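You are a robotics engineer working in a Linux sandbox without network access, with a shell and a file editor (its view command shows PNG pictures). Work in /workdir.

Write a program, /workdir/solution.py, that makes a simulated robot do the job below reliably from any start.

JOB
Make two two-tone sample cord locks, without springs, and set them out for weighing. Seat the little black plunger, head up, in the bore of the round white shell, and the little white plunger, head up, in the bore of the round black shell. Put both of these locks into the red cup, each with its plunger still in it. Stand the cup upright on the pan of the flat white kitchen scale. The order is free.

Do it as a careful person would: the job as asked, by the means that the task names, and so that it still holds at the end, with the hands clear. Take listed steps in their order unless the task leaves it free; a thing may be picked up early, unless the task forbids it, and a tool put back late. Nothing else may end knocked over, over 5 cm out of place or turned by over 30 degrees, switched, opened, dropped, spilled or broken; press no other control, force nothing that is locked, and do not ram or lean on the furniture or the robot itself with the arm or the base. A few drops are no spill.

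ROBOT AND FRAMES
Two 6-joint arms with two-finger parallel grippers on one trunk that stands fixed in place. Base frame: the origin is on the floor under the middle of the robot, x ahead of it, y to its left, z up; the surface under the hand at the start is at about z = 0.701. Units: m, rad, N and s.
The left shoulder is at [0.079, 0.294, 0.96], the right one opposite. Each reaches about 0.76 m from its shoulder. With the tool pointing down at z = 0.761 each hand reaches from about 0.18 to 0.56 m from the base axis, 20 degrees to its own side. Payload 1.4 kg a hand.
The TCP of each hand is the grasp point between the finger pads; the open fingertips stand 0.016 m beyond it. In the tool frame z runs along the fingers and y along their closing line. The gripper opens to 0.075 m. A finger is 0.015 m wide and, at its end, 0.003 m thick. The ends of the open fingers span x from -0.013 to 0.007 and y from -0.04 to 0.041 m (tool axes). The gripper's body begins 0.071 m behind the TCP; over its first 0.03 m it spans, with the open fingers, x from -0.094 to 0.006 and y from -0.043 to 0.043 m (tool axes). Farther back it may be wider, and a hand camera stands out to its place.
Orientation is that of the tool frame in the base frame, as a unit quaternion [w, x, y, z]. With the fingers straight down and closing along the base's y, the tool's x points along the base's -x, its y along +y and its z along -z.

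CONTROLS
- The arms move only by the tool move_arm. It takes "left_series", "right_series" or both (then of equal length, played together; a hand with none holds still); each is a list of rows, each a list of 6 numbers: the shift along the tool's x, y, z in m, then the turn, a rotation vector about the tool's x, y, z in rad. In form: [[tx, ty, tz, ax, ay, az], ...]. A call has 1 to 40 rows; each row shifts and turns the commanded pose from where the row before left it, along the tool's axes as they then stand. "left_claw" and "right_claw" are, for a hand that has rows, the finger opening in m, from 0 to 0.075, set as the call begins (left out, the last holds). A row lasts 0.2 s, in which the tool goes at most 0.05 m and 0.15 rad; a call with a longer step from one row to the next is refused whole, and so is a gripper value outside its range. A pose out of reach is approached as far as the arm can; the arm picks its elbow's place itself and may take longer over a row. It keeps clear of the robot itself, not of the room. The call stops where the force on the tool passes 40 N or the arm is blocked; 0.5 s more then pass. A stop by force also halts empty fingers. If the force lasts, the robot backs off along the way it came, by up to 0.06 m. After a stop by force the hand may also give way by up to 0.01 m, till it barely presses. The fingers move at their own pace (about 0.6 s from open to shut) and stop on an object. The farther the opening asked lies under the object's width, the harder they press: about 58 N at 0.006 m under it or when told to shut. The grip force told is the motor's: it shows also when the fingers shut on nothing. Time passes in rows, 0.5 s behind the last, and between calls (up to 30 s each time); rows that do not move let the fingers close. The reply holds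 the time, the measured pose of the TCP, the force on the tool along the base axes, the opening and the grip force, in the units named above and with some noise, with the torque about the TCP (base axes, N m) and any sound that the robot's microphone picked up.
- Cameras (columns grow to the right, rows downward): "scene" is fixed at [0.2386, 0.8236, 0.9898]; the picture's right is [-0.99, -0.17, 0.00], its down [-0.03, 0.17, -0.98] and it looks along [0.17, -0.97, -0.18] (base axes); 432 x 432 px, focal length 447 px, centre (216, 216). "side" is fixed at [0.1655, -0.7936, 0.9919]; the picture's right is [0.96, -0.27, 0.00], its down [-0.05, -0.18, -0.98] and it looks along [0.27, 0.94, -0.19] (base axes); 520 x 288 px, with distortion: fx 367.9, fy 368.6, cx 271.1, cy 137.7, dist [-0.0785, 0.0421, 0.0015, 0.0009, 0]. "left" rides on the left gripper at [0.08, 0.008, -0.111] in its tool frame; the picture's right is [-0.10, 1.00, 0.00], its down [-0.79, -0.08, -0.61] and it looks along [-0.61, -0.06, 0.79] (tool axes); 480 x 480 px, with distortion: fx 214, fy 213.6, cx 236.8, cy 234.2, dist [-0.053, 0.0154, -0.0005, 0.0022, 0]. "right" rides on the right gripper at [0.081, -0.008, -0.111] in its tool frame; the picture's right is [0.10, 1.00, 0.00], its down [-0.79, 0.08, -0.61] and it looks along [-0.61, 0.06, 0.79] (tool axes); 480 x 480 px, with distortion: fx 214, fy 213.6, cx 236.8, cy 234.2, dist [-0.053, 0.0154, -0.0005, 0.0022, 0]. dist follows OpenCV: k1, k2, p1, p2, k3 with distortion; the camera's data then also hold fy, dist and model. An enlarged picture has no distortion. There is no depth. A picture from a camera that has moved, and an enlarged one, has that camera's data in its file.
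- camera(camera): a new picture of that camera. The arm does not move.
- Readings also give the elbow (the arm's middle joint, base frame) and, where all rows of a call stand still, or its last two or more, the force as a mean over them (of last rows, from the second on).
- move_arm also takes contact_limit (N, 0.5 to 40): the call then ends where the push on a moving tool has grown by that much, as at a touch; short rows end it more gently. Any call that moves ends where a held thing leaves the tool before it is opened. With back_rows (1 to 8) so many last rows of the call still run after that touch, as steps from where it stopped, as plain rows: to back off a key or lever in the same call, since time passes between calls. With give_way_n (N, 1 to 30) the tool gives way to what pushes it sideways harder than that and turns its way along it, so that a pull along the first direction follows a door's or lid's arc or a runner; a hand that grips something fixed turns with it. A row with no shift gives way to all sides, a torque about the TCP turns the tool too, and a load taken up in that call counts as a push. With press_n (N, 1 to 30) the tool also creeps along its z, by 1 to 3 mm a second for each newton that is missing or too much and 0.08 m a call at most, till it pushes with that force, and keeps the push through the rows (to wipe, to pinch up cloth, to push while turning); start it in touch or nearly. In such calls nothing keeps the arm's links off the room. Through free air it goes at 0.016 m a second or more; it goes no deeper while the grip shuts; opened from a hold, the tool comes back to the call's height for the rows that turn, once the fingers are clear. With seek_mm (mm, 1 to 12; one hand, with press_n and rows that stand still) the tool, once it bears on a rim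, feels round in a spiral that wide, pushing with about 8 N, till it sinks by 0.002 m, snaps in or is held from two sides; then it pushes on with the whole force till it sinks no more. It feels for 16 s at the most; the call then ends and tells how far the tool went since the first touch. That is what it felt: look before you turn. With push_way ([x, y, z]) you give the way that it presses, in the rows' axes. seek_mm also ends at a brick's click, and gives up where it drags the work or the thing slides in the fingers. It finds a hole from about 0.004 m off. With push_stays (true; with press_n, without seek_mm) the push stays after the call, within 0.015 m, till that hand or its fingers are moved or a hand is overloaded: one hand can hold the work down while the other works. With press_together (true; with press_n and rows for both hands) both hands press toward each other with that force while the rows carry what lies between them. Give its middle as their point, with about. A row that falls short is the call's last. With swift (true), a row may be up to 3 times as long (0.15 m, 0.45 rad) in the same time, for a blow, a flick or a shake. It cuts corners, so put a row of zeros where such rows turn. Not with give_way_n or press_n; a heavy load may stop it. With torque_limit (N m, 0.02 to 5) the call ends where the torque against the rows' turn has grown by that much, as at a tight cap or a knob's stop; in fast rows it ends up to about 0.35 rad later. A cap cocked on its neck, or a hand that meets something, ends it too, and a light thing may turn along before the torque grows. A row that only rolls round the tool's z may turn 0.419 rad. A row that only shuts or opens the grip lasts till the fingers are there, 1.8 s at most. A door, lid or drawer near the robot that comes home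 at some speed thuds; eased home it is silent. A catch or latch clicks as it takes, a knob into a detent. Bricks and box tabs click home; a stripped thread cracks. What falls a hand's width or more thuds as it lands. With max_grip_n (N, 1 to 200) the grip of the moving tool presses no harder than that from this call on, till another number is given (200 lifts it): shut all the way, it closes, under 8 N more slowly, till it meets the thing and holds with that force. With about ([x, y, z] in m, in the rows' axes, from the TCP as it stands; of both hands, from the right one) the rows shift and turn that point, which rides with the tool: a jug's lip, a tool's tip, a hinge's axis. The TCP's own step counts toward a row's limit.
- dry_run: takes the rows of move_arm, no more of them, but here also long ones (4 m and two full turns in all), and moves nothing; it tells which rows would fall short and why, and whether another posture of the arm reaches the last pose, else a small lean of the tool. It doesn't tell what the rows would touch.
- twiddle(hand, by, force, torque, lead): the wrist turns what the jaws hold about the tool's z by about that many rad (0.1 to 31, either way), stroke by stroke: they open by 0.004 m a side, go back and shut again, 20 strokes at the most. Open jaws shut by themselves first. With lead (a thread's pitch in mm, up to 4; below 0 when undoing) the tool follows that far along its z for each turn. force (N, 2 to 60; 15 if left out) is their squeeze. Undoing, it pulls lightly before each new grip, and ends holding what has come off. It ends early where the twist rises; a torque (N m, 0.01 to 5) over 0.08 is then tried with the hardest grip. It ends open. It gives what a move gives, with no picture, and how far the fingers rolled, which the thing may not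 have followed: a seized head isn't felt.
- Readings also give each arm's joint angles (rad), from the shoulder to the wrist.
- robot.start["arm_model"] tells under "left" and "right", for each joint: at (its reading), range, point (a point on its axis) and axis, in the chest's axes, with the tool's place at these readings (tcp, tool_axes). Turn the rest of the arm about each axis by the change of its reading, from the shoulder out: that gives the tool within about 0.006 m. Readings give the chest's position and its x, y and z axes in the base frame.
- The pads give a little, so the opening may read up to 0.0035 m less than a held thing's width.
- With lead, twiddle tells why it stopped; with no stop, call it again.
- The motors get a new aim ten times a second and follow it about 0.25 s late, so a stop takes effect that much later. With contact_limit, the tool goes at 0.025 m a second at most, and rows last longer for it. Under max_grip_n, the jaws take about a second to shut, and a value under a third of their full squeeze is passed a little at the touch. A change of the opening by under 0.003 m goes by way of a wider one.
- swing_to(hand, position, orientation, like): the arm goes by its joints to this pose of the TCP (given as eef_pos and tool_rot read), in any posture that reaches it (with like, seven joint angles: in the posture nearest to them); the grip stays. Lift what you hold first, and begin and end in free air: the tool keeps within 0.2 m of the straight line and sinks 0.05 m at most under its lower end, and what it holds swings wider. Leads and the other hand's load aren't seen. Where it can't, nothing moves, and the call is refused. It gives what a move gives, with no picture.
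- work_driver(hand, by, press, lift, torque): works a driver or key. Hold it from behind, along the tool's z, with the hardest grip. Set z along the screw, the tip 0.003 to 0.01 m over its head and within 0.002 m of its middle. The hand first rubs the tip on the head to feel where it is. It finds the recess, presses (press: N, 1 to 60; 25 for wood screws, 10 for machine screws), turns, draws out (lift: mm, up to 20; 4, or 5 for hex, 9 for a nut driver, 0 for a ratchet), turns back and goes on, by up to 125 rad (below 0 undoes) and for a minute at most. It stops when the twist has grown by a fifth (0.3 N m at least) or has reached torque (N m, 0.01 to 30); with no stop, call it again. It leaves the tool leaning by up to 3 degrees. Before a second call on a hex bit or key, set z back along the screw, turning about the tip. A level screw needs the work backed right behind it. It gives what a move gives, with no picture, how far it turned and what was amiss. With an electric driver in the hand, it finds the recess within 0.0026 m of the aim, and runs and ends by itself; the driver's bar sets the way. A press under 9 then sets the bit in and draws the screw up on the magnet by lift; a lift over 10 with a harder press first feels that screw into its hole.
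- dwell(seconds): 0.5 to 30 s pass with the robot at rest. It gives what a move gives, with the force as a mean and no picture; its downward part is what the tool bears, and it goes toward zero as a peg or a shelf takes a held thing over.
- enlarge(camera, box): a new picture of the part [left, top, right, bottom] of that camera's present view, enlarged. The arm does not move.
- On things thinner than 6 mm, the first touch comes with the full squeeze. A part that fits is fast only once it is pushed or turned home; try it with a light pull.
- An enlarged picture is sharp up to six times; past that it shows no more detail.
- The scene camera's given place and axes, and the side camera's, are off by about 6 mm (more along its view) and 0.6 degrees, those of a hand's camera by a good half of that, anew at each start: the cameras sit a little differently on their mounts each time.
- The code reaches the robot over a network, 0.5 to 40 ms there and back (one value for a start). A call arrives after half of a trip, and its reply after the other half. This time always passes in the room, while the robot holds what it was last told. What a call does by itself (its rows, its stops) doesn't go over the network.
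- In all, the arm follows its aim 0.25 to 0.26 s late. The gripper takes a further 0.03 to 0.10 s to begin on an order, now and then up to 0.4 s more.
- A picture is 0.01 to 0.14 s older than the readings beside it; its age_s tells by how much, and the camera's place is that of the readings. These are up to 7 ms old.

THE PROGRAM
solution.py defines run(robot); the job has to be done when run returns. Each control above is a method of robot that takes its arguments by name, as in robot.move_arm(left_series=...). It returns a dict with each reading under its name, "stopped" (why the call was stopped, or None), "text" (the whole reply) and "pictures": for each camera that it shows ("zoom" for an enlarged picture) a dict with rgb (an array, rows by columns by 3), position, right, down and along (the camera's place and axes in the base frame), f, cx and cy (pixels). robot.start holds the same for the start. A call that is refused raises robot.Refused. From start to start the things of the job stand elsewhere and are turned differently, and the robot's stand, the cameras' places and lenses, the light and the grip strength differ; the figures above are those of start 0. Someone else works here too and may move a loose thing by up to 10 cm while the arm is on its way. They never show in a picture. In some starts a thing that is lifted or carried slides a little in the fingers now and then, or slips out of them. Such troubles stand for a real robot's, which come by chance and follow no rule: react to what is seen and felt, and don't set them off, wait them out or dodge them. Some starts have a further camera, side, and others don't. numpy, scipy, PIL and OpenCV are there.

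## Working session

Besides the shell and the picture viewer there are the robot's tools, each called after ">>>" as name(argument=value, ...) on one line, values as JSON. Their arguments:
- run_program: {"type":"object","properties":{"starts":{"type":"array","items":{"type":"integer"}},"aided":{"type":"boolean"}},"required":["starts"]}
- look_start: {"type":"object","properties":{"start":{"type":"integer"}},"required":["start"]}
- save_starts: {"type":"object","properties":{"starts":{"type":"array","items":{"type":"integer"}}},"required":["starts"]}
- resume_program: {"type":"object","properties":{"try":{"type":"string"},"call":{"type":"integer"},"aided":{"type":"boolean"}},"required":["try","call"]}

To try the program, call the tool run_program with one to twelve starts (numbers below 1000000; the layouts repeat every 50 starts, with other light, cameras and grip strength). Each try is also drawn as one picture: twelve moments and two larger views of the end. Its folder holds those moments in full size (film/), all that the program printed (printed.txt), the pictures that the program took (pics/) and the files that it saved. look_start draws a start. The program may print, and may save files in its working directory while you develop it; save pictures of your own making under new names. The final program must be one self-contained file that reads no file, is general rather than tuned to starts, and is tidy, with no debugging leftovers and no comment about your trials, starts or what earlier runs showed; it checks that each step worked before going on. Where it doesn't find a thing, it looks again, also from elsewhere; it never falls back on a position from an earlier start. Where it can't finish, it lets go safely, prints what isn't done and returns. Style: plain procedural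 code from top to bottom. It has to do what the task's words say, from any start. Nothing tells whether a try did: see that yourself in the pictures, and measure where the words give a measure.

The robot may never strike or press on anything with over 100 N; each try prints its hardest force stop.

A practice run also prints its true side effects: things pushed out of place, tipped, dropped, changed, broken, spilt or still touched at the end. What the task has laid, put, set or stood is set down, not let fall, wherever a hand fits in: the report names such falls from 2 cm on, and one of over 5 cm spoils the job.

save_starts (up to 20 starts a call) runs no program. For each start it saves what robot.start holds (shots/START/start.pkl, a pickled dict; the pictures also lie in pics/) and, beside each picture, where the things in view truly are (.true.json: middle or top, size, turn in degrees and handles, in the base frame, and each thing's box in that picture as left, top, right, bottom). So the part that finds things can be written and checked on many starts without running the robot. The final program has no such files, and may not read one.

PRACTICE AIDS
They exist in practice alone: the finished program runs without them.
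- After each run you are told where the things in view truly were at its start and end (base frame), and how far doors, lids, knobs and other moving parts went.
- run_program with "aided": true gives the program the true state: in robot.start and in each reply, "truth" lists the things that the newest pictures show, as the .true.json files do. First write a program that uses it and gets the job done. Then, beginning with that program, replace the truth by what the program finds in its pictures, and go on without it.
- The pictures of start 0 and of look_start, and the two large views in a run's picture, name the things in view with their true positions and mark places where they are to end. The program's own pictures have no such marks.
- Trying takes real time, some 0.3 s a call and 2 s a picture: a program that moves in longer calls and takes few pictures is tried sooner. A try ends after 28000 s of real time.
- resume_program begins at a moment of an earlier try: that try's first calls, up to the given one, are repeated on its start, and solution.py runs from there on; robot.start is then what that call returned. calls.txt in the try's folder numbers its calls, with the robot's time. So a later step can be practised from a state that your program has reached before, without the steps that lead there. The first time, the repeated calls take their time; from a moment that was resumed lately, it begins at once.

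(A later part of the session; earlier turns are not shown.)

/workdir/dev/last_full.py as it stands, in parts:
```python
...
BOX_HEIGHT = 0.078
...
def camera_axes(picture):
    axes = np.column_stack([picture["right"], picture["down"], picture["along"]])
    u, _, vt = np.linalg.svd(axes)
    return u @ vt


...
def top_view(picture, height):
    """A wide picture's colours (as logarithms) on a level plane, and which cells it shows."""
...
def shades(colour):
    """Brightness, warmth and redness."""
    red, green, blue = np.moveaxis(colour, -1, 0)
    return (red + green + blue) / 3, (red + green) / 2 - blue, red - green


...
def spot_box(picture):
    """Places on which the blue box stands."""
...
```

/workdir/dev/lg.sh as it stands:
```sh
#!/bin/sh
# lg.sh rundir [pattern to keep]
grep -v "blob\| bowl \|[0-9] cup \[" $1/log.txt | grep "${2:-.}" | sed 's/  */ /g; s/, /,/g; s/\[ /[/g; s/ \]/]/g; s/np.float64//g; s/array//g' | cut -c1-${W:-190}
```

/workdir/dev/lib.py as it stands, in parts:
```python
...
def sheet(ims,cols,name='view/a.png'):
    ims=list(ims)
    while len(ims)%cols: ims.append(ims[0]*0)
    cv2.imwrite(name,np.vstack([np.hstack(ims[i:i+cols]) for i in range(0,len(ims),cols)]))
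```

>>> run_program(starts=[0,1,2,3,4,5,6,7])

```text
start 0: the program ran to its end; ended at 85 s after 80 calls; force stops 0; side effects: none; picture: runs/036_start0/film.png
truly, at the start (base frame, m): cord lock plunger middle [0.312, -0.017, 0.709], turned -18.0 degrees; shell bore top [0.344, 0.056, 0.702], turned -69.0 degrees; cord lock plunger middle [0.287, -0.134, 0.709], turned 135.0 degrees; shell bore top [0.244, 0.106, 0.702], turned -97.0 degrees; cord lock shell middle [0.244, 0.106, 0.709], turned -97.0 degrees; red cup for rejects middle [0.46, 0.14, 0.734], turned -90.0 degrees; cord lock shell middle [0.344, 0.056, 0.709], turned -69.0 degrees; kitchen scale pan top [0.658, 0.11, 0.719], turned -90.0 degrees; cord lock middle [0.458, 0.279, 0.718], turned 20.0 degrees; cord lock middle [0.473, 0.259, 0.718], turned -3.0 degrees; captive push button middle [0.459, 0.301, 0.724], slid to -0.0 (shut 0.0, open 0.003); cord lock middle [0.491, 0.259, 0.718], turned -14.0 degrees; cord lock middle [0.459, 0.301, 0.717], turned -157.0 degrees; captive push button middle [0.493, 0.266, 0.716], slid to -0.0 (shut 0.0, open 0.003); cord lock middle [0.489, 0.298, 0.718], turned 122.0 degrees; cord lock middle [0.463, 0.326, 0.718], turned 151.0 degrees
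truly, at the end (base frame, m): cord lock plunger middle [0.312, -0.017, 0.709], turned -18.0 degrees; shell bore top [0.344, 0.056, 0.702], turned -69.0 degrees; cord lock plunger middle [0.287, -0.134, 0.709], turned 135.0 degrees; shell bore top [0.244, 0.106, 0.702], turned -97.0 degrees; cord lock shell middle [0.244, 0.106, 0.709], turned -97.0 degrees; red cup for rejects middle [0.46, 0.14, 0.734], turned -90.0 degrees; cord lock shell middle [0.344, 0.056, 0.709], turned -69.0 degrees; kitchen scale pan top [0.658, 0.11, 0.719], turned -90.0 degrees; plastic box middle [0.541, -0.15, 0.74], turned -57.0 degrees; captive push button middle [0.459, 0.301, 0.724], slid to -0.0 (shut 0.0, open 0.003); cord lock middle [0.463, 0.326, 0.718], turned 151.0 degrees; cord lock middle [0.477, 0.348, 0.718], turned -66.0 degrees; cord lock middle [0.459, 0.301, 0.717], turned -157.0 degrees; cord lock middle [0.482, 0.324, 0.718], turned 180.0 degrees; cord lock middle [0.458, 0.279, 0.718], turned 20.0 degrees; captive push button middle [0.5, 0.333, 0.724], slid to -0.0 (shut 0.0, open 0.003)
truly, parts that move: captive push button slides from 0 (shut) to 3 (open) mm: -0 at the start, -0 to -0 on the way, -0 at the end; kitchen scale tare button slides from 0 (shut) to 2 (open) mm: -0 at the start, -0 to -0 on the way, -0 at the end

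start 1: the program ran to its end; ended at 66 s after 70 calls; force stops 0; side effects: none; picture: runs/036_start1/film.png
truly, at the start (base frame, m): cord lock plunger middle [0.341, -0.04, 0.709], turned -123.0 degrees; shell bore top [0.316, 0.046, 0.702], turned -124.0 degrees; cord lock plunger middle [0.261, -0.028, 0.709], turned -68.0 degrees; shell bore top [0.368, 0.05, 0.702], turned -14.0 degrees; cord lock shell middle [0.368, 0.05, 0.709], turned -14.0 degrees; red cup for rejects middle [0.51, 0.09, 0.734], turned -90.0 degrees; cord lock shell middle [0.316, 0.046, 0.709], turned -124.0 degrees; kitchen scale pan top [0.708, 0.06, 0.719], turned -90.0 degrees; captive push button middle [0.509, 0.251, 0.724], slid to -0.0 (shut 0.0, open 0.003); cord lock middle [0.508, 0.229, 0.718], turned 20.0 degrees; cord lock middle [0.509, 0.251, 0.717], turned -157.0 degrees; cord lock middle [0.513, 0.276, 0.718], turned 151.0 degrees; captive push button middle [0.51, 0.283, 0.717], slid to -0.0 (shut 0.0, open 0.003); cord lock middle [0.523, 0.209, 0.718], turned -3.0 degrees; captive push button middle [0.522, 0.217, 0.716], slid to -0.0 (shut 0.0, open 0.003); cord lock middle [0.532, 0.274, 0.718], turned 180.0 degrees
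truly, at the end (base frame, m): cord lock plunger middle [0.341, -0.04, 0.709], turned -123.0 degrees; shell bore top [0.316, 0.046, 0.702], turned -124.0 degrees; cord lock plunger middle [0.261, -0.028, 0.709], turned -68.0 degrees; shell bore top [0.368, 0.05, 0.702], turned -14.0 degrees; cord lock shell middle [0.368, 0.05, 0.709], turned -14.0 degrees; red cup for rejects middle [0.51, 0.09, 0.734], turned -90.0 degrees; cord lock shell middle [0.316, 0.046, 0.709], turned -124.0 degrees; kitchen scale pan top [0.708, 0.06, 0.719], turned -90.0 degrees; kitchen scale tare button middle [0.604, 0.005, 0.72], slid to -0.0 (shut 0.0, open 0.002); plastic box middle [0.591, -0.2, 0.74], turned -57.0 degrees; cord lock middle [0.523, 0.209, 0.718], turned -3.0 degrees; captive push button middle [0.522, 0.217, 0.716], slid to -0.0 (shut 0.0, open 0.003); cord lock middle [0.508, 0.229, 0.718], turned 20.0 degrees; cord lock middle [0.541, 0.209, 0.718], turned -14.0 degrees; captive push button middle [0.543, 0.216, 0.716], slid to -0.0 (shut 0.0, open 0.003); captive push button middle [0.509, 0.251, 0.724], slid to -0.0 (shut 0.0, open 0.003)
truly, parts that move: captive push button slides from 0 (shut) to 3 (open) mm: -0 at the start, -0 to -0 on the way, -0 at the end; kitchen scale tare button slides from 0 (shut) to 2 (open) mm: -0 at the start, -0 to -0 on the way, -0 at the end

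start 2: the program ran to its end; ended at 82 s after 76 calls; force stops 0; side effects: none; picture: runs/036_start2/film.png
truly, at the start (base frame, m): cord lock plunger middle [0.303, 0.046, 0.709], turned 101.0 degrees; shell bore top [0.396, 0.047, 0.702], turned 139.0 degrees; cord lock plunger middle [0.333, -0.121, 0.709], turned 163.0 degrees; shell bore top [0.44, 0.181, 0.702], turned -18.0 degrees; cord lock shell middle [0.44, 0.181, 0.709], turned -18.0 degrees; red cup for rejects middle [0.51, 0.14, 0.734], turned -90.0 degrees; cord lock shell middle [0.396, 0.047, 0.709], turned 139.0 degrees; kitchen scale pan top [0.708, 0.11, 0.719], turned -90.0 degrees; cord lock middle [0.508, 0.279, 0.718], turned 20.0 degrees; captive push button middle [0.509, 0.3, 0.724], slid to -0.0 (shut 0.0, open 0.003); cord lock middle [0.523, 0.259, 0.718], turned -3.0 degrees; cord lock middle [0.509, 0.3, 0.717], turned -157.0 degrees; cord lock middle [0.513, 0.326, 0.718], turned 151.0 degrees; cord lock middle [0.541, 0.259, 0.718], turned -14.0 degrees; cord lock middle [0.539, 0.298, 0.718], turned 122.0 degrees; cord lock middle [0.532, 0.324, 0.718], turned 180.0 degrees
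truly, at the end (base frame, m): cord lock plunger middle [0.303, 0.046, 0.709], turned 101.0 degrees; shell bore top [0.396, 0.047, 0.702], turned 139.0 degrees; cord lock plunger middle [0.333, -0.121, 0.709], turned 163.0 degrees; shell bore top [0.44, 0.181, 0.702], turned -18.0 degrees; cord lock shell middle [0.44, 0.181, 0.709], turned -18.0 degrees; red cup for rejects middle [0.51, 0.14, 0.734], turned -90.0 degrees; cord lock shell middle [0.396, 0.047, 0.709], turned 139.0 degrees; kitchen scale pan top [0.708, 0.11, 0.719], turned -90.0 degrees; plastic box middle [0.591, -0.15, 0.74], turned -57.0 degrees; kitchen scale tare button middle [0.604, 0.055, 0.72], slid to -0.0 (shut 0.0, open 0.002); captive push button middle [0.509, 0.3, 0.724], slid to -0.0 (shut 0.0, open 0.003); cord lock middle [0.513, 0.326, 0.718], turned 151.0 degrees; cord lock middle [0.527, 0.348, 0.718], turned -66.0 degrees; cord lock middle [0.509, 0.3, 0.717], turned -157.0 degrees; cord lock middle [0.508, 0.279, 0.718], turned 20.0 degrees; cord lock middle [0.532, 0.324, 0.718], turned 180.0 degrees
truly, parts that move: captive push button slides from 0 (shut) to 3 (open) mm: -0 at the start, -0 to -0 on the way, -0 at the end; kitchen scale tare button slides from 0 (shut) to 2 (open) mm: -0 at the start, -0 to -0 on the way, -0 at the end

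start 3: the program ran to its end; ended at 82 s after 83 calls; force stops 0; side effects: none; picture: runs/036_start3/film.png
truly, at the start (base frame, m): cord lock plunger middle [0.282, 0.036, 0.709], turned -89.0 degrees; shell bore top [0.288, 0.262, 0.702], turned 109.0 degrees; cord lock plunger middle [0.269, -0.068, 0.709], turned -19.0 degrees; shell bore top [0.399, 0.109, 0.702], turned 107.0 degrees; cord lock shell middle [0.399, 0.109, 0.709], turned 107.0 degrees; red cup for rejects middle [0.51, 0.19, 0.734], turned -90.0 degrees; cord lock shell middle [0.288, 0.262, 0.709], turned 109.0 degrees; kitchen scale pan top [0.708, 0.16, 0.719], turned -90.0 degrees; cord lock middle [0.508, 0.329, 0.718], turned 20.0 degrees; cord lock middle [0.509, 0.35, 0.717], turned -157.0 degrees; cord lock middle [0.523, 0.309, 0.718], turned -3.0 degrees; cord lock middle [0.513, 0.376, 0.718], turned 151.0 degrees; cord lock middle [0.541, 0.309, 0.718], turned -14.0 degrees; cord lock middle [0.532, 0.374, 0.718], turned 180.0 degrees; cord lock middle [0.539, 0.348, 0.718], turned 122.0 degrees; cord lock middle [0.527, 0.398, 0.718], turned -66.0 degrees
truly, at the end (base frame, m): cord lock plunger middle [0.282, 0.036, 0.709], turned -89.0 degrees; shell bore top [0.288, 0.262, 0.702], turned 109.0 degrees; cord lock plunger middle [0.269, -0.068, 0.709], turned -19.0 degrees; shell bore top [0.399, 0.109, 0.702], turned 107.0 degrees; cord lock shell middle [0.399, 0.109, 0.709], turned 107.0 degrees; red cup for rejects middle [0.51, 0.19, 0.734], turned -90.0 degrees; cord lock shell middle [0.288, 0.262, 0.709], turned 109.0 degrees; kitchen scale pan top [0.708, 0.16, 0.719], turned -90.0 degrees; plastic box middle [0.591, -0.1, 0.74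], turned -57.0 degrees; kitchen scale tare button middle [0.604, 0.105, 0.72], slid to -0.0 (shut 0.0, open 0.002)
truly, parts that move: captive push button slides from 0 (shut) to 3 (open) mm: -0 at the start, -0 to -0 on the way, -0 at the end; kitchen scale tare button slides from 0 (shut) to 2 (open) mm: -0 at the start, -0 to -0 on the way, -0 at the end

start 4: the program ran to its end; ended at 83 s after 80 calls; force stops 0; side effects: none; picture: runs/036_start4/film.png
truly, at the start (base frame, m): cord lock plunger middle [0.288, -0.077, 0.709], turned -18.0 degrees; shell bore top [0.245, 0.185, 0.702], turned -74.0 degrees; cord lock plunger middle [0.298, 0.069, 0.709], turned -80.0 degrees; shell bore top [0.319, 0.193, 0.702], turned -51.0 degrees; cord lock shell middle [0.319, 0.193, 0.709], turned -51.0 degrees; red cup for rejects middle [0.47, 0.197, 0.734], turned -179.0 degrees; cord lock shell middle [0.245, 0.185, 0.709], turned -74.0 degrees; kitchen scale pan top [0.658, 0.16, 0.719], turned -90.0 degrees; captive push button middle [0.459, 0.35, 0.724], slid to -0.0 (shut 0.0, open 0.003); cord lock middle [0.463, 0.376, 0.718], turned 151.0 degrees; cord lock middle [0.459, 0.35, 0.717], turned -157.0 degrees; cord lock middle [0.458, 0.329, 0.718], turned 20.0 degrees; cord lock middle [0.477, 0.398, 0.718], turned -66.0 degrees; cord lock middle [0.482, 0.374, 0.718], turned 180.0 degrees; captive push button middle [0.472, 0.317, 0.716], slid to -0.0 (shut 0.0, open 0.003); cord lock middle [0.473, 0.309, 0.718], turned -3.0 degrees
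truly, at the end (base frame, m): cord lock plunger middle [0.288, -0.077, 0.709], turned -18.0 degrees; shell bore top [0.245, 0.185, 0.702], turned -74.0 degrees; cord lock plunger middle [0.298, 0.069, 0.709], turned -80.0 degrees; shell bore top [0.319, 0.193, 0.702], turned -51.0 degrees; cord lock shell middle [0.319, 0.193, 0.709], turned -51.0 degrees; red cup for rejects middle [0.47, 0.197, 0.734], turned -179.0 degrees; cord lock shell middle [0.245, 0.185, 0.709], turned -74.0 degrees; kitchen scale pan top [0.658, 0.16, 0.719], turned -90.0 degrees; kitchen scale tare button middle [0.554, 0.105, 0.72], slid to -0.0 (shut 0.0, open 0.002); cord lock middle [0.473, 0.309, 0.718], turned -3.0 degrees; plastic box middle [0.541, -0.1, 0.74], turned -57.0 degrees; captive push button middle [0.472, 0.317, 0.716], slid to -0.0 (shut 0.0, open 0.003); cord lock middle [0.458, 0.329, 0.718], turned 20.0 degrees; cord lock middle [0.491, 0.309, 0.718], turned -14.0 degrees; captive push button middle [0.493, 0.316, 0.716], slid to -0.0 (shut 0.0, open 0.003); captive push button middle [0.459, 0.35, 0.724], slid to -0.0 (shut 0.0, open 0.003)
truly, parts that move: captive push button slides from 0 (shut) to 3 (open) mm: -0 at the start, -0 to -0 on the way, -0 at the end; kitchen scale tare button slides from 0 (shut) to 2 (open) mm: -0 at the start, -0 to -0 on the way, -0 at the end

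start 5: the program ran to its end; ended at 90 s after 88 calls; force stops 0; side effects: none; picture: runs/036_start5/film.png
truly, at the start (base frame, m): cord lock plunger middle [0.394, -0.016, 0.709], turned 123.0 degrees; shell bore top [0.289, 0.236, 0.702], turned -1.0 degrees; cord lock plunger middle [0.283, -0.115, 0.709], turned -14.0 degrees; shell bore top [0.269, 0.084, 0.702], turned 10.0 degrees; cord lock shell middle [0.269, 0.084, 0.709], turned 10.0 degrees; red cup for rejects middle [0.428, 0.148, 0.734], turned 95.0 degrees; cord lock shell middle [0.289, 0.236, 0.709], turned -1.0 degrees; kitchen scale pan top [0.658, 0.11, 0.719], turned -90.0 degrees; captive push button middle [0.459, 0.3, 0.724], slid to -0.0 (shut 0.0, open 0.003); cord lock middle [0.458, 0.279, 0.718], turned 20.0 degrees; cord lock middle [0.459, 0.3, 0.717], turned -157.0 degrees; cord lock middle [0.463, 0.326, 0.718], turned 151.0 degrees; cord lock middle [0.473, 0.259, 0.718], turned -3.0 degrees; captive push button middle [0.472, 0.267, 0.716], slid to -0.0 (shut 0.0, open 0.003); cord lock middle [0.477, 0.348, 0.718], turned -66.0 degrees; cord lock middle [0.482, 0.324, 0.718], turned 180.0 degrees
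truly, at the end (base frame, m): cord lock plunger middle [0.394, -0.016, 0.709], turned 123.0 degrees; shell bore top [0.289, 0.236, 0.702], turned -1.0 degrees; cord lock plunger middle [0.283, -0.115, 0.709], turned -14.0 degrees; shell bore top [0.269, 0.084, 0.702], turned 10.0 degrees; cord lock shell middle [0.269, 0.084, 0.709], turned 10.0 degrees; red cup for rejects middle [0.428, 0.148, 0.734], turned 95.0 degrees; cord lock shell middle [0.289, 0.236, 0.709], turned -1.0 degrees; kitchen scale pan top [0.658, 0.11, 0.719], turned -90.0 degrees; plastic box middle [0.541, -0.15, 0.74], turned -57.0 degrees; captive push button middle [0.459, 0.3, 0.724], slid to -0.0 (shut 0.0, open 0.003); cord lock middle [0.463, 0.326, 0.718], turned 151.0 degrees; cord lock middle [0.477, 0.348, 0.718], turned -66.0 degrees; cord lock middle [0.459, 0.3, 0.717], turned -157.0 degrees; captive push button middle [0.483, 0.353, 0.716], slid to -0.0 (shut 0.0, open 0.003); captive push button middle [0.48, 0.331, 0.716], slid to -0.0 (shut 0.0, open 0.003); cord lock middle [0.458, 0.279, 0.718], turned 20.0 degrees
truly, parts that move: captive push button slides from 0 (shut) to 3 (open) mm: -0 at the start, -0 to -0 on the way, -0 at the end; kitchen scale tare button slides from 0 (shut) to 2 (open) mm: -0 at the start, -0 to -0 on the way, -0 at the end

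start 6: the program ran to its end; ended at 79 s after 82 calls; force stops 0; side effects: none; picture: runs/036_start6/film.png
truly, at the start (base frame, m): cord lock plunger middle [0.272, -0.01, 0.709], turned 53.0 degrees; shell bore top [0.353, 0.225, 0.702], turned 18.0 degrees; cord lock plunger middle [0.445, -0.139, 0.709], turned 155.0 degrees; shell bore top [0.411, 0.072, 0.702], turned -118.0 degrees; cord lock shell middle [0.411, 0.072, 0.709], turned -118.0 degrees; red cup for rejects middle [0.515, 0.093, 0.734], turned -168.0 degrees; cord lock shell middle [0.353, 0.225, 0.709], turned 18.0 degrees; kitchen scale pan top [0.708, 0.06, 0.719], turned -90.0 degrees; captive push button middle [0.509, 0.251, 0.724], slid to -0.0 (shut 0.0, open 0.003); cord lock middle [0.508, 0.229, 0.718], turned 20.0 degrees; cord lock middle [0.509, 0.251, 0.717], turned -157.0 degrees; cord lock middle [0.513, 0.276, 0.718], turned 151.0 degrees; cord lock middle [0.523, 0.209, 0.718], turned -3.0 degrees; cord lock middle [0.527, 0.298, 0.718], turned -66.0 degrees; cord lock middle [0.532, 0.274, 0.718], turned 180.0 degrees; cord lock middle [0.539, 0.248, 0.718], turned 122.0 degrees
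truly, at the end (base frame, m): cord lock plunger middle [0.272, -0.01, 0.709], turned 53.0 degrees; shell bore top [0.353, 0.225, 0.702], turned 18.0 degrees; cord lock plunger middle [0.445, -0.139, 0.709], turned 155.0 degrees; shell bore top [0.409, 0.072, 0.702], turned -113.0 degrees; cord lock shell middle [0.409, 0.072, 0.709], turned -113.0 degrees; red cup for rejects middle [0.515, 0.093, 0.734], turned -168.0 degrees; cord lock shell middle [0.353, 0.225, 0.709], turned 18.0 degrees; kitchen scale pan top [0.708, 0.06, 0.719], turned -90.0 degrees; small spring middle [0.444, -0.116, 0.703], turned -161.0 degrees; small spring middle [0.453, -0.119, 0.703], turned -159.0 degrees; small spring middle [0.475, -0.09, 0.703], turned -90.0 degrees; small spring middle [0.446, -0.032, 0.703], turned -4.0 degrees; plastic box middle [0.591, -0.2, 0.74], turned -57.0 degrees; kitchen scale tare button middle [0.604, 0.005, 0.72], slid to -0.0 (shut 0.0, open 0.002); kitchen scale middle [0.69, 0.06, 0.71], turned -90.0 degrees; cord lock middle [0.513, 0.276, 0.718], turned 151.0 degrees
truly, parts that move: captive push button slides from 0 (shut) to 3 (open) mm: -0 at the start, -0 to -0 on the way, -0 at the end; kitchen scale tare button slides from 0 (shut) to 2 (open) mm: -0 at the start, -0 to -0 on the way, -0 at the end

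start 7: the program ran to its end; ended at 94 s after 87 calls; force stops 0; side effects: none; picture: runs/036_start7/film.png
truly, at the start (base frame, m): cord lock plunger middle [0.272, -0.117, 0.709], turned 126.0 degrees; shell bore top [0.219, 0.205, 0.702], turned 95.0 degrees; cord lock plunger middle [0.369, 0.043, 0.709], turned 41.0 degrees; shell bore top [0.29, 0.1, 0.702], turned -127.0 degrees; cord lock shell middle [0.29, 0.1, 0.709], turned -127.0 degrees; red cup for rejects middle [0.46, 0.14, 0.734], turned -90.0 degrees; cord lock shell middle [0.219, 0.205, 0.709], turned 95.0 degrees; kitchen scale pan top [0.658, 0.11, 0.719], turned -90.0 degrees; captive push button middle [0.459, 0.3, 0.724], slid to -0.0 (shut 0.0, open 0.003); cord lock middle [0.458, 0.279, 0.718], turned 20.0 degrees; cord lock middle [0.459, 0.3, 0.717], turned -157.0 degrees; cord lock middle [0.463, 0.326, 0.718], turned 151.0 degrees; cord lock middle [0.473, 0.259, 0.718], turned -3.0 degrees; cord lock middle [0.482, 0.324, 0.718], turned 180.0 degrees; captive push button middle [0.493, 0.303, 0.722], slid to -0.0 (shut 0.0, open 0.003); cord lock middle [0.489, 0.298, 0.718], turned 122.0 degrees
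truly, at the end (base frame, m): cord lock plunger middle [0.272, -0.117, 0.709], turned 126.0 degrees; shell bore top [0.219, 0.205, 0.702], turned 95.0 degrees; cord lock plunger middle [0.369, 0.043, 0.709], turned 41.0 degrees; shell bore top [0.29, 0.1, 0.702], turned -127.0 degrees; cord lock shell middle [0.29, 0.1, 0.709], turned -127.0 degrees; red cup for rejects middle [0.46, 0.14, 0.734], turned -90.0 degrees; cord lock shell middle [0.219, 0.205, 0.709], turned 95.0 degrees; kitchen scale pan top [0.658, 0.11, 0.719], turned -90.0 degrees; small spring middle [0.388, 0.025, 0.703], turned -76.0 degrees; small spring middle [0.402, 0.033, 0.703], turned 48.0 degrees; small spring middle [0.396, 0.018, 0.703], turned -4.0 degrees; small spring middle [0.405, 0.026, 0.703], turned -121.0 degrees; small spring middle [0.415, 0.026, 0.703], turned 47.0 degrees; small spring middle [0.406, 0.009, 0.703], turned 176.0 degrees; small spring middle [0.414, 0.016, 0.703], turned 114.0 degrees; kitchen scale tare button middle [0.554, 0.055, 0.72], slid to -0.0 (shut 0.0, open 0.002)
truly, parts that move: captive push button slides from 0 (shut) to 3 (open) mm: -0 at the start, -0 to -0 on the way, -0 at the end; kitchen scale tare button slides from 0 (shut) to 2 (open) mm: -0 at the start, -0 to -0 on the way, -0 at the end
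```

```bash
cd /workdir; for s in 0 1 2 3 4 5 6 7; do echo "== $s"; dev/lg.sh runs/036_start$s "TOUCH\|EYE\|MISSING\|NOT" | cut -d' ' -f3- | sed "s/('\([a-z]\)[a-z]*','\([a-z]\)[a-z]*')/\1\2/"; done
```

```text
== 0
#9 EYE left [-0.87 1.06 -0.39] 30.500
#13 TOUCH left sb -0.100 [0.18 -2.5 -1.1 -3.78] [3.26 3.12 56.82] 0.641
#19 TOUCH left sw 0.000 [-0.29 -0.57 -0.22 -0.5] [0.78 -0.02 56.99] 0.811
#24 TOUCH left pb 0.100 [-0.06 -0.65 0.85 0.27] [-0.33 1.77 56.97] 0.777
#26 EYE right [3.32 -0.06 1.53] 30.400
#31 TOUCH right pw 0.000 [-0.06 0.63 -0.39 0.3] [0.45 -1.75 56.97] 0.644
== 1
#20 EYE left [2.08 4.69 0.75] 30.000
#23 TOUCH left sb 0.100 [0.2 -0.51 0.34 -0.37] [-3.43 3.51 56.79] 0.723
#28 TOUCH left sw 0.200 [-1.76 -1.81 -0.1 -0.15] [-3.33 1.26 56.89] 0.643
#34 TOUCH left pb 0.200 [-1.02 -0.69 0.3 0.63] [-3.91 3.6 56.75] 0.734
#34 MISSING pw
== 2
#12 TOUCH left sb 0.300 [3.67 3.45 6.54 6.32] [-2.15 2.03 56.92] 0.694
#15 EYE left [-0.68 -3.29 7.55] 30.100
#18 TOUCH left sw 0.100 [-1.33 -1.75 -0.83 -1.26] [-1.95 2.6 56.91] 0.792
#23 TOUCH left pb 0.000 [1.25 0.19 0.26 -0.8] [-1.7 4.84 56.77] 0.707
#25 EYE right [-0.43 -1.84 6.75] 30.100
#28 TOUCH right pw 0.000 [-0.64 -0.8 -0.32 -0.49] [0.95 1.16 56.98] 0.724
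== 3
#21 EYE left [4.56 -0.81 -7.44] 30.100
#24 TOUCH left sb 0.000 [-1.77 -1.31 -2.39 -1.92] [-3. 0.75 56.92] 0.676
#29 TOUCH left sw -0.100 [-0.21 -0.67 -1.55 -2.] [-0.07 0.79 56.99] 0.841
#34 TOUCH left pb 0.000 [0.64 -0.19 0.31 -0.51] [0.15 2.08 56.96] 0.770
#39 TOUCH left pw 0.200 [-2.55 -3.17 -0.69 -1.3] [-0.01 2.61 56.94] 0.834
== 4
#17 EYE left [-0.12 -0.14 2.02] 30.400
#20 TOUCH left sb 0.000 [-0.68 -1.79 -1.46 -2.56] [-1.28 4.06 56.84] 0.663
#25 TOUCH left sw 0.000 [-0.44 -0.08 -0.77 -0.41] [-1.39 1.35 56.97] 0.856
#30 TOUCH left pb 0.200 [-0.82 -0.92 0.52 0.42] [-2.28 4.42 56.78] 0.804
#36 TOUCH left pw 0.000 [0.34 0.24 -0.48 -0.59] [-2.61 2.85 56.87] 0.834
== 5
#24 EYE left [3.04 -1.32 -0.75] 30.000
#27 TOUCH left sb 0.000 [-0.51 -2.35 -2. -3.84] [-1.22 7.95 56.43] 0.697
#32 TOUCH left sw 0.100 [-1.79 -1.28 -1.48 -0.97] [-3.41 2.12 56.86] 0.483
#34 EYE right [-3.56 -1.82 1.54] 30.800
#37 TOUCH right pb 0.200 [-1.41 -1.27 0.32 0.46] [-2. -1.88 56.93] 0.673
#42 TOUCH right pw 0.000 [-2.54 -2.02 -2.28 -1.77] [1.6 0.18 56.98] 0.743
== 6
#26 TOUCH left sb 0.300 [-2.36 0.68 -0.27 2.77] [-7.02 4.93 56.35] 0.720
#28 EYE left [-1.94 3.85 4.23] 30.400
#31 TOUCH left sw 0.000 [-0.17 0.8 -1.33 -0.37] [-5.51 -0.37 56.73] 0.816
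#31 MISSING pb
#33 EYE right [5.65 1.4 -2.4] 29.700
#39 TOUCH right pw 0.200 [-5.17 -5.75 -4.03 -4.62] [-5.49 -3.26 56.64] 0.659
== 7
#19 EYE left [3.2 0.7 -3.21] 30.200
#22 TOUCH left sb 0.000 [-1.88 -3.55 -2.2 -3.88] [0.77 3.55 56.88] 0.674
#27 TOUCH left sw -0.200 [-1.76 -1.75 -4.19 -4.18] [0. 0. 57.] 0.533
#29 EYE right [-2.37 -1.35 -1.06] 29.900
#32 TOUCH right pb 0.000 [-0.55 0.78 -0.76 0.57] [1.25 -2.08 56.95] 0.724
#39 TOUCH left pw 0.100 [-2.5 -3.51 -1.06 -2.07] [1. 1.54 56.97] 0.707
```

```bash
cd /workdir; cat > solution.py <<'E'
import numpy as np
def run(robot):
    r=robot.start
    print(r['clock'],r['right_eef_pos'],r['right_tool_rot'],r['right_opening'],r['right_contact_force'],r['text'][-300:])
    T=robot.camera(camera='right')['truth'];print([(t['name'],t['centre'],t['tilt']) for t in T if t['name'] in ('cord lock plunger','plastic box') and t['centre'][1]<-0.1])
    robot.enlarge(camera='right',box=[200,190,280,270])
E
```

```text
(no output)
```

>>> resume_program(try="runs/031_start6", call=37, aided=true)

```text
start 6: the program ran to its end; ended at 45 s after 2 calls; force stops 0; side effects: none; picture: runs/037_start6/film.png
truly, at the start (base frame, m): cord lock plunger middle [0.272, -0.01, 0.709], turned 53.0 degrees; shell bore top [0.353, 0.225, 0.702], turned 18.0 degrees; cord lock plunger middle [0.445, -0.139, 0.709], turned 155.0 degrees; shell bore top [0.411, 0.072, 0.702], turned -118.0 degrees; cord lock shell middle [0.411, 0.072, 0.709], turned -118.0 degrees; red cup for rejects middle [0.515, 0.093, 0.734], turned -168.0 degrees; cord lock shell middle [0.353, 0.225, 0.709], turned 18.0 degrees; kitchen scale pan top [0.708, 0.06, 0.719], turned -90.0 degrees; captive push button middle [0.509, 0.251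, 0.724], slid to -0.0 (shut 0.0, open 0.003); cord lock middle [0.508, 0.229, 0.718], turned 20.0 degrees; cord lock middle [0.509, 0.251, 0.717], turned -157.0 degrees; cord lock middle [0.513, 0.276, 0.718], turned 151.0 degrees; cord lock middle [0.523, 0.209, 0.718], turned -3.0 degrees; cord lock middle [0.527, 0.298, 0.718], turned -66.0 degrees; cord lock middle [0.532, 0.274, 0.718], turned 180.0 degrees; cord lock middle [0.539, 0.248, 0.718], turned 122.0 degrees
truly, at the end (base frame, m): cord lock plunger middle [0.272, -0.01, 0.709], turned 53.0 degrees; shell bore top [0.353, 0.225, 0.702], turned 18.0 degrees; cord lock plunger middle [0.455, -0.134, 0.706], turned 99.0 degrees; shell bore top [0.411, 0.072, 0.702], turned -118.0 degrees; cord lock shell middle [0.411, 0.072, 0.709], turned -118.0 degrees; red cup for rejects middle [0.515, 0.093, 0.734], turned -168.0 degrees; cord lock shell middle [0.353, 0.225, 0.709], turned 18.0 degrees; kitchen scale pan top [0.708, 0.06, 0.719], turned -90.0 degrees; small spring middle [0.444, -0.116, 0.703], turned -161.0 degrees; small spring middle [0.453, -0.119, 0.703], turned -159.0 degrees; small spring middle [0.475, -0.09, 0.703], turned -90.0 degrees; small spring middle [0.456, -0.04, 0.703], turned 176.0 degrees; small spring middle [0.446, -0.032, 0.703], turned -4.0 degrees; small spring middle [0.464, -0.034, 0.703], turned 114.0 degrees; small spring middle [0.438, -0.025, 0.703], turned -76.0 degrees; small spring middle [0.465, -0.024, 0.703], turned 47.0 degrees
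truly, parts that move: captive push button slides from 0 (shut) to 3 (open) mm: -0 at the start, -0 to -0 on the way, -0 at the end; kitchen scale tare button slides from 0 (shut) to 2 (open) mm: -0 at the start, -0 to -0 on the way, -0 at the end
44.7 [0.4378, -0.1393, 0.7283] [0.138, -0.197, 0.97, 0.022] 0.0 [1.5, 0.3, -2.1]  0.0
right_grip_force: 45.4
right_joint angles: [0.407, 0.78, 0.0, 1.803, 0.278, 1.585, 0.005]
right_elbow: [0.2491, -0.218, 1.148]
right joints allow a turn about the tool's z of: [2.094, -2.094]
chest position: [-0.0, -0.0002, 0.9601]
chest axes: [[1.0, 0.0, 0.0], [0.0, 1.0, 0.0], [0.0, 0.0, 1.0]]
[('cord lock plunger', [0.455, -0.134, 0.706], 89)]
```

```bash
cd /workdir; cat dev/lib.py; python3 -c "
import pickle
L=pickle.load(open('dev/layouts.pkl','rb'));print(type(L));l=L[6];print(l if len(str(l))<2500 else str(l)[:2500])"; cat runs/031_start6/pics/003_zoom.json | head -c 900; ls runs/031_start6/pics | sed -n 1,70p | tr '\n' ' '
```

```text
import pickle,glob,time,sys,os
for f in sorted(glob.glob('/workdir/dev/src/[1-8]*.py')): exec(open(f).read())
np.set_printoptions(linewidth=200,suppress=True,precision=2)
def draw(z,curves,w=100,k=2,hidden=None,gamma=1.0,at0=None):
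    at,_=outline_in_picture(z,curves);c=(at.mean(0) if at0 is None else np.array(at0)).round().astype(int).clip(0,479)
    a=cv2.copyMakeBorder(z['rgb'][...,::-1],w,w,w,w,0)[c[1]:c[1]+2*w,c[0]:c[0]+2*w]
    a=(255*(a/255.)**gamma).astype(np.uint8)
    a=cv2.resize(a,None,fx=k,fy=k,interpolation=cv2.INTER_CUBIC)
    if hidden is not None: at=at[~hidden(at)]
    for p in at[::2]: cv2.circle(a,tuple(np.round((p-c+w+0.5)*k-0.5).astype(int)),0,(0,0,255),-1)
    return a
def sheet(ims,cols,name='view/a.png'):
    ims=list(ims)
    while len(ims)%cols: ims.append(ims[0]*0)
    cv2.imwrite(name,np.vstack([np.hstack(ims[i:i+cols]) for i in range(0,len(ims),cols)]))
<class 'dict'>
[{'name': 'cord lock plunger', 'centre': [0.272, -0.01, 0.709], 'size': [0.01, 0.01, 0.015], 'yaw': 53.0, 'tilt': 0, 'foot_top_z': [0.701, 0.716], 'box': [77, 117, 88, 126]}, {'name': 'shell bore', 'top': [0.353, 0.225, 0.702], 'size': [0.006, 0.006], 'yaw': 18.0}, {'name': 'cord lock plunger', 'centre': [0.445, -0.139, 0.709], 'size': [0.01, 0.01, 0.015], 'yaw': 155.0, 'tilt': 0, 'foot_top_z': [0.701, 0.716], 'box': [55, 212, 64, 219]}, {'name': 'shell bore', 'top': [0.411, 0.072, 0.702], 'size': [0.006, 0.006], 'yaw': -118.0}, {'name': 'cord lock shell', 'centre': [0.411, 0.072, 0.709], 'size': [0.019, 0.019, 0.016], 'yaw': -118.0, 'tilt': 0, 'foot_top_z': [0.701, 0.717], 'box': [146, 196, 157, 206]}, {'name': 'red cup for rejects', 'centre': [0.515, 0.093, 0.734], 'size': [0.082, 0.08, 0.065], 'yaw': -168.0, 'tilt': 0, 'foot_top_z': [0.701, 0.767], 'box': [179, 233, 188, 274]}, {'name': 'cord lock shell', 'centre': [0.353, 0.225, 0.709], 'size': [0.019, 0.019, 0.016], 'yaw': 18.0, 'tilt': 0, 'foot_top_z': [0.701, 0.717], 'box': [225, 164, 236, 176]}, {'name': 'kitchen scale pan', 'top': [0.708, 0.06,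 0.719], 'size': [0.146, 0.14], 'yaw': -90.0}, {'name': 'captive push button', 'centre': [0.509, 0.251, 0.724], 'handles': [[0.509, 0.251, 0.73]], 'moves': 'slides', 'axis': [0.0, 0.0, -1.0], 'now': -0.0, 'shut_open': [0.0, 0.003]}, {'name': 'cord lock', 'centre': [0.508, 0.229, 0.718], 'size': [0.019, 0.019, 0.016], 'yaw': 20.0, 'tilt': 104, 'foot_top_z': [0.704, 0.733], 'box': [230, 242, 239, 250]}, {'name': 'cord lock', 'centre': [0.509, 0.251, 0.717], 'size': [0.019, 0.019, 0.016], 'yaw': -157.0, 'tilt': 0, 'foot_top_z': [0.709, 0.724], 'box': [240, 242, 250, 249]}, {'name': 'cord lock', 'centre': [0.513, 0.276, 0.718], 'size': [0.019, 0.019, 0.016], 'yaw': 151.0, 'tilt': 96, 'foot_top_z': [0.707, 0.728], 'box': [253, 243, 262, 252]}, {'name': 'cord lock', 'centre': [0.523, 0.209, 0.718], 'size': [0.019, 0.019, 0.016], 'yaw': -3.0, 'tilt': 103, 'foot_top_z': [0.704, 0.733], 'box': [221, 245, 230, 255]}, {'name': 'cord lock', 'centre': [0.527, 0.298, 0.718], 'size': [0.019, 0.019, 0.016], 'yaw': -66.0, 'tilt': 104, 'foot_top_z': [0.703, 0.733], 'box': [264, 248, 272, 258]}, {'name': 'cord lock', 'centre': [0.532, 0.274, 0.718], 'size': [0.019, 0.019, 0.016], 'yaw': 180.0, 'tilt': 104, 'foot_top_z': [0.703, 0.733], 'box': [252, 251, 260, 258]}, {'name': 'cord lock', 'centre': [0.539, 0.248, 0.718], 'size': [0.019, 0.019, 0.016], 'yaw': 122.0, 'tilt': 62, '
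{"position": [0.2516, -0.1484, 1.0371], "right": [-0.0963, 0.9954, -0.0001], "down": [0.786, 0.076, 0.6136], "along": [0.6107, 0.059, -0.7897], "f": 204.2, "cx": 238.6, "cy": 233.4, "age_s": 0.03}000_left.json 000_left.png 000_right.json 000_right.png 000_scene.json 000_scene.png 000_side.json 000_side.png 003_zoom.json 003_zoom.png 004_zoom.json 004_zoom.png 005_zoom.json 005_zoom.png 006_zoom.json 006_zoom.png 007_zoom.json 007_zoom.png 009_zoom.json 009_zoom.png 010_zoom.json 010_zoom.png 011_zoom.json 011_zoom.png 013_zoom.json 013_zoom.png 014_zoom.json 014_zoom.png 015_zoom.json 015_zoom.png 016_zoom.json 016_zoom.png 021_zoom.json 021_zoom.png 022_zoom.json 022_zoom.png 023_zoom.json 023_zoom.png 025_zoom.json 025_zoom.png 026_zoom.json 026_zoom.png 031_zoom.json 031_zoom.png 032_zoom.json 032_zoom.png 033_zoom.json 033_zoom.png 036_zoom.json 036_zoom.png 038_zoom.json 038_zoom.png 040_zoom.json 040_zoom.png 042_zoom.json 042_zoom.png 049_zoom.json 049_zoom.png 050_zoom.json 050_zoom.png 051_zoom.json 051_zoom.png 053_zoom.json 053_zoom.png 054_zoom.json 054_zoom.png 056_zoom.json 056_zoom.png 057_zoom.json 057_zoom.png 
```

```bash
cd /workdir; python3 -c "
import pickle
L=pickle.load(open('dev/layouts.pkl','rb'))
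for s in (0,6,27):
  print([ {k:v for k,v in t.items() if k!='box'} for t in L[s] if t['name'] in('plastic box','steel bowl','kitchen scale')])
import collections
print(collections.Counter(t['name'] for s in L for t in L[s]))"; cat > dev/t22.py <<'E'
exec(open('/workdir/dev/lib.py').read())
import json
def load(f):
    d=json.load(open(f+'.json'));p={k:np.array(v) if isinstance(v,list) else v for k,v in d.items()}
    p['rgb']=cv2.imread(f+'.png')[...,::-1].copy();p['eye']=p['position'];p['axes']=camera_axes(p);p['open']=np.ones((480,480),bool);p['open'][292:]=False
    return p
if __name__=='__main__':
  R=sys.argv[1];ims=[]
  for j in sorted(glob.glob(R+'/pics/*zoom.json')):
    p=load(j[:-5])
    if p['f']<260:
        b=spot_box(p);print(j[-13:],p['eye'],len(b),b.min(0) if len(b) else '',b.max(0) if len(b) else '')
        ims.append(p['rgb'][...,::-1])
        if len(ims)==6:break
  sheet(ims,3)
E
python3 dev/t22.py runs/031_start6
```

```text
[]
[]
[{'name': 'plastic box', 'centre': [0.35, -0.141, 0.74], 'size': [0.19, 0.145, 0.078], 'yaw': -147.0, 'tilt': 0, 'foot_top_z': [0.701, 0.779]}, {'name': 'kitchen scale', 'centre': [0.61, -0.24, 0.71], 'size': [0.17, 0.22, 0.018], 'yaw': 180.0, 'tilt': 0, 'foot_top_z': [0.701, 0.719]}]
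Counter({'cord lock': 306, 'cord lock plunger': 100, 'shell bore': 100, 'cord lock shell': 100, 'captive push button': 79, 'red cup for rejects': 50, 'kitchen scale pan': 50, 'plastic box': 4, 'bowl of soapy water': 2, 'kitchen scale tare button': 2, 'kitchen scale': 2, 'parts scoop': 1})
003_zoom.json [ 0.25 -0.15  1.04] 13 [ 0.58 -0.24] [ 0.61 -0.11]
013_zoom.json [ 0.33 -0.16  0.98] 87 [ 0.57 -0.31] [ 0.75 -0.09]
021_zoom.json [0.25 0.14 1.04] 28 [ 0.53 -0.35] [ 0.57 -0.25]
025_zoom.json [0.33 0.16 0.99] 107 [ 0.55 -0.27] [ 0.71 -0.13]
032_zoom.json [ 0.35 -0.17  0.9 ] 130 [ 0.56 -0.31] [ 0.75 -0.08]
050_zoom.json [ 0.36 -0.17  0.85] 90 [ 0.53 -0.29] [ 0.67 -0.16]
```

View /workdir/view/a.png

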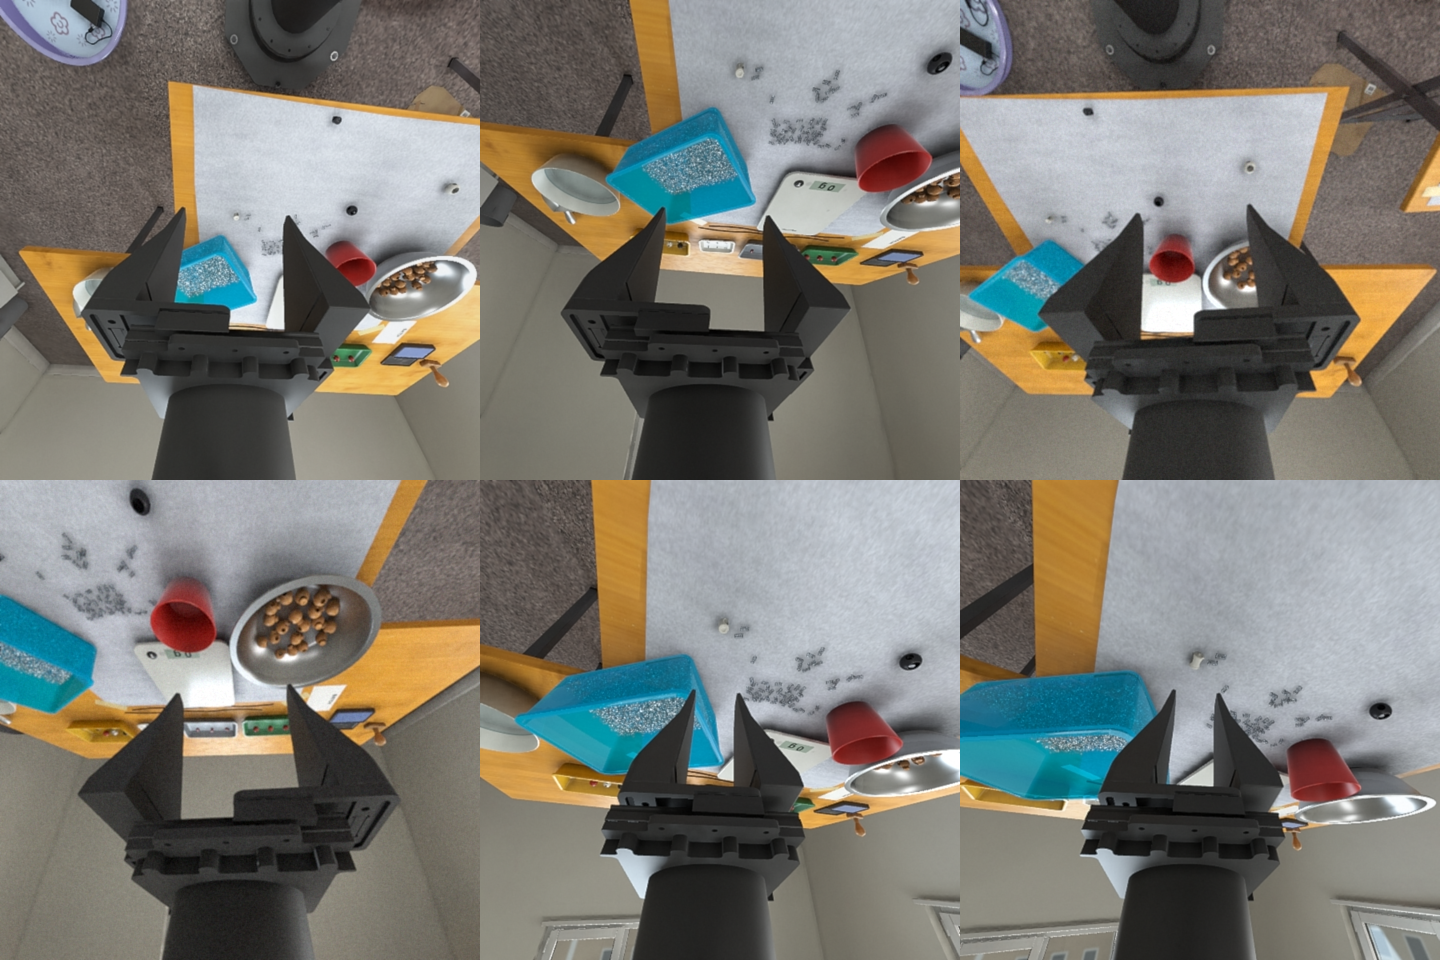

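```bash
cd /workdir; cat > dev/t23.py <<'E'
exec(open('/workdir/dev/t22.py').read().split("if __name__")[0])
ims=[]
for n in ('013','032'):
  p=load(f'runs/031_start6/pics/{n}_zoom')
  for h in (0.0,BOX_HEIGHT):
    c,seen=top_view(p,h);im=np.exp(c).clip(0,255).astype(np.uint8)[...,::-1].copy()
    m=seen&(shades(c)[2]<-0.5);e=m&~ndimage.binary_erosion(m);im[e]=(0,0,255)
    ims.append(cv2.resize(im[140:340,60:260],None,fx=2,fy=2))
sheet(ims,4)
E
python3 dev/t23.py
```

```text
(no output)
```

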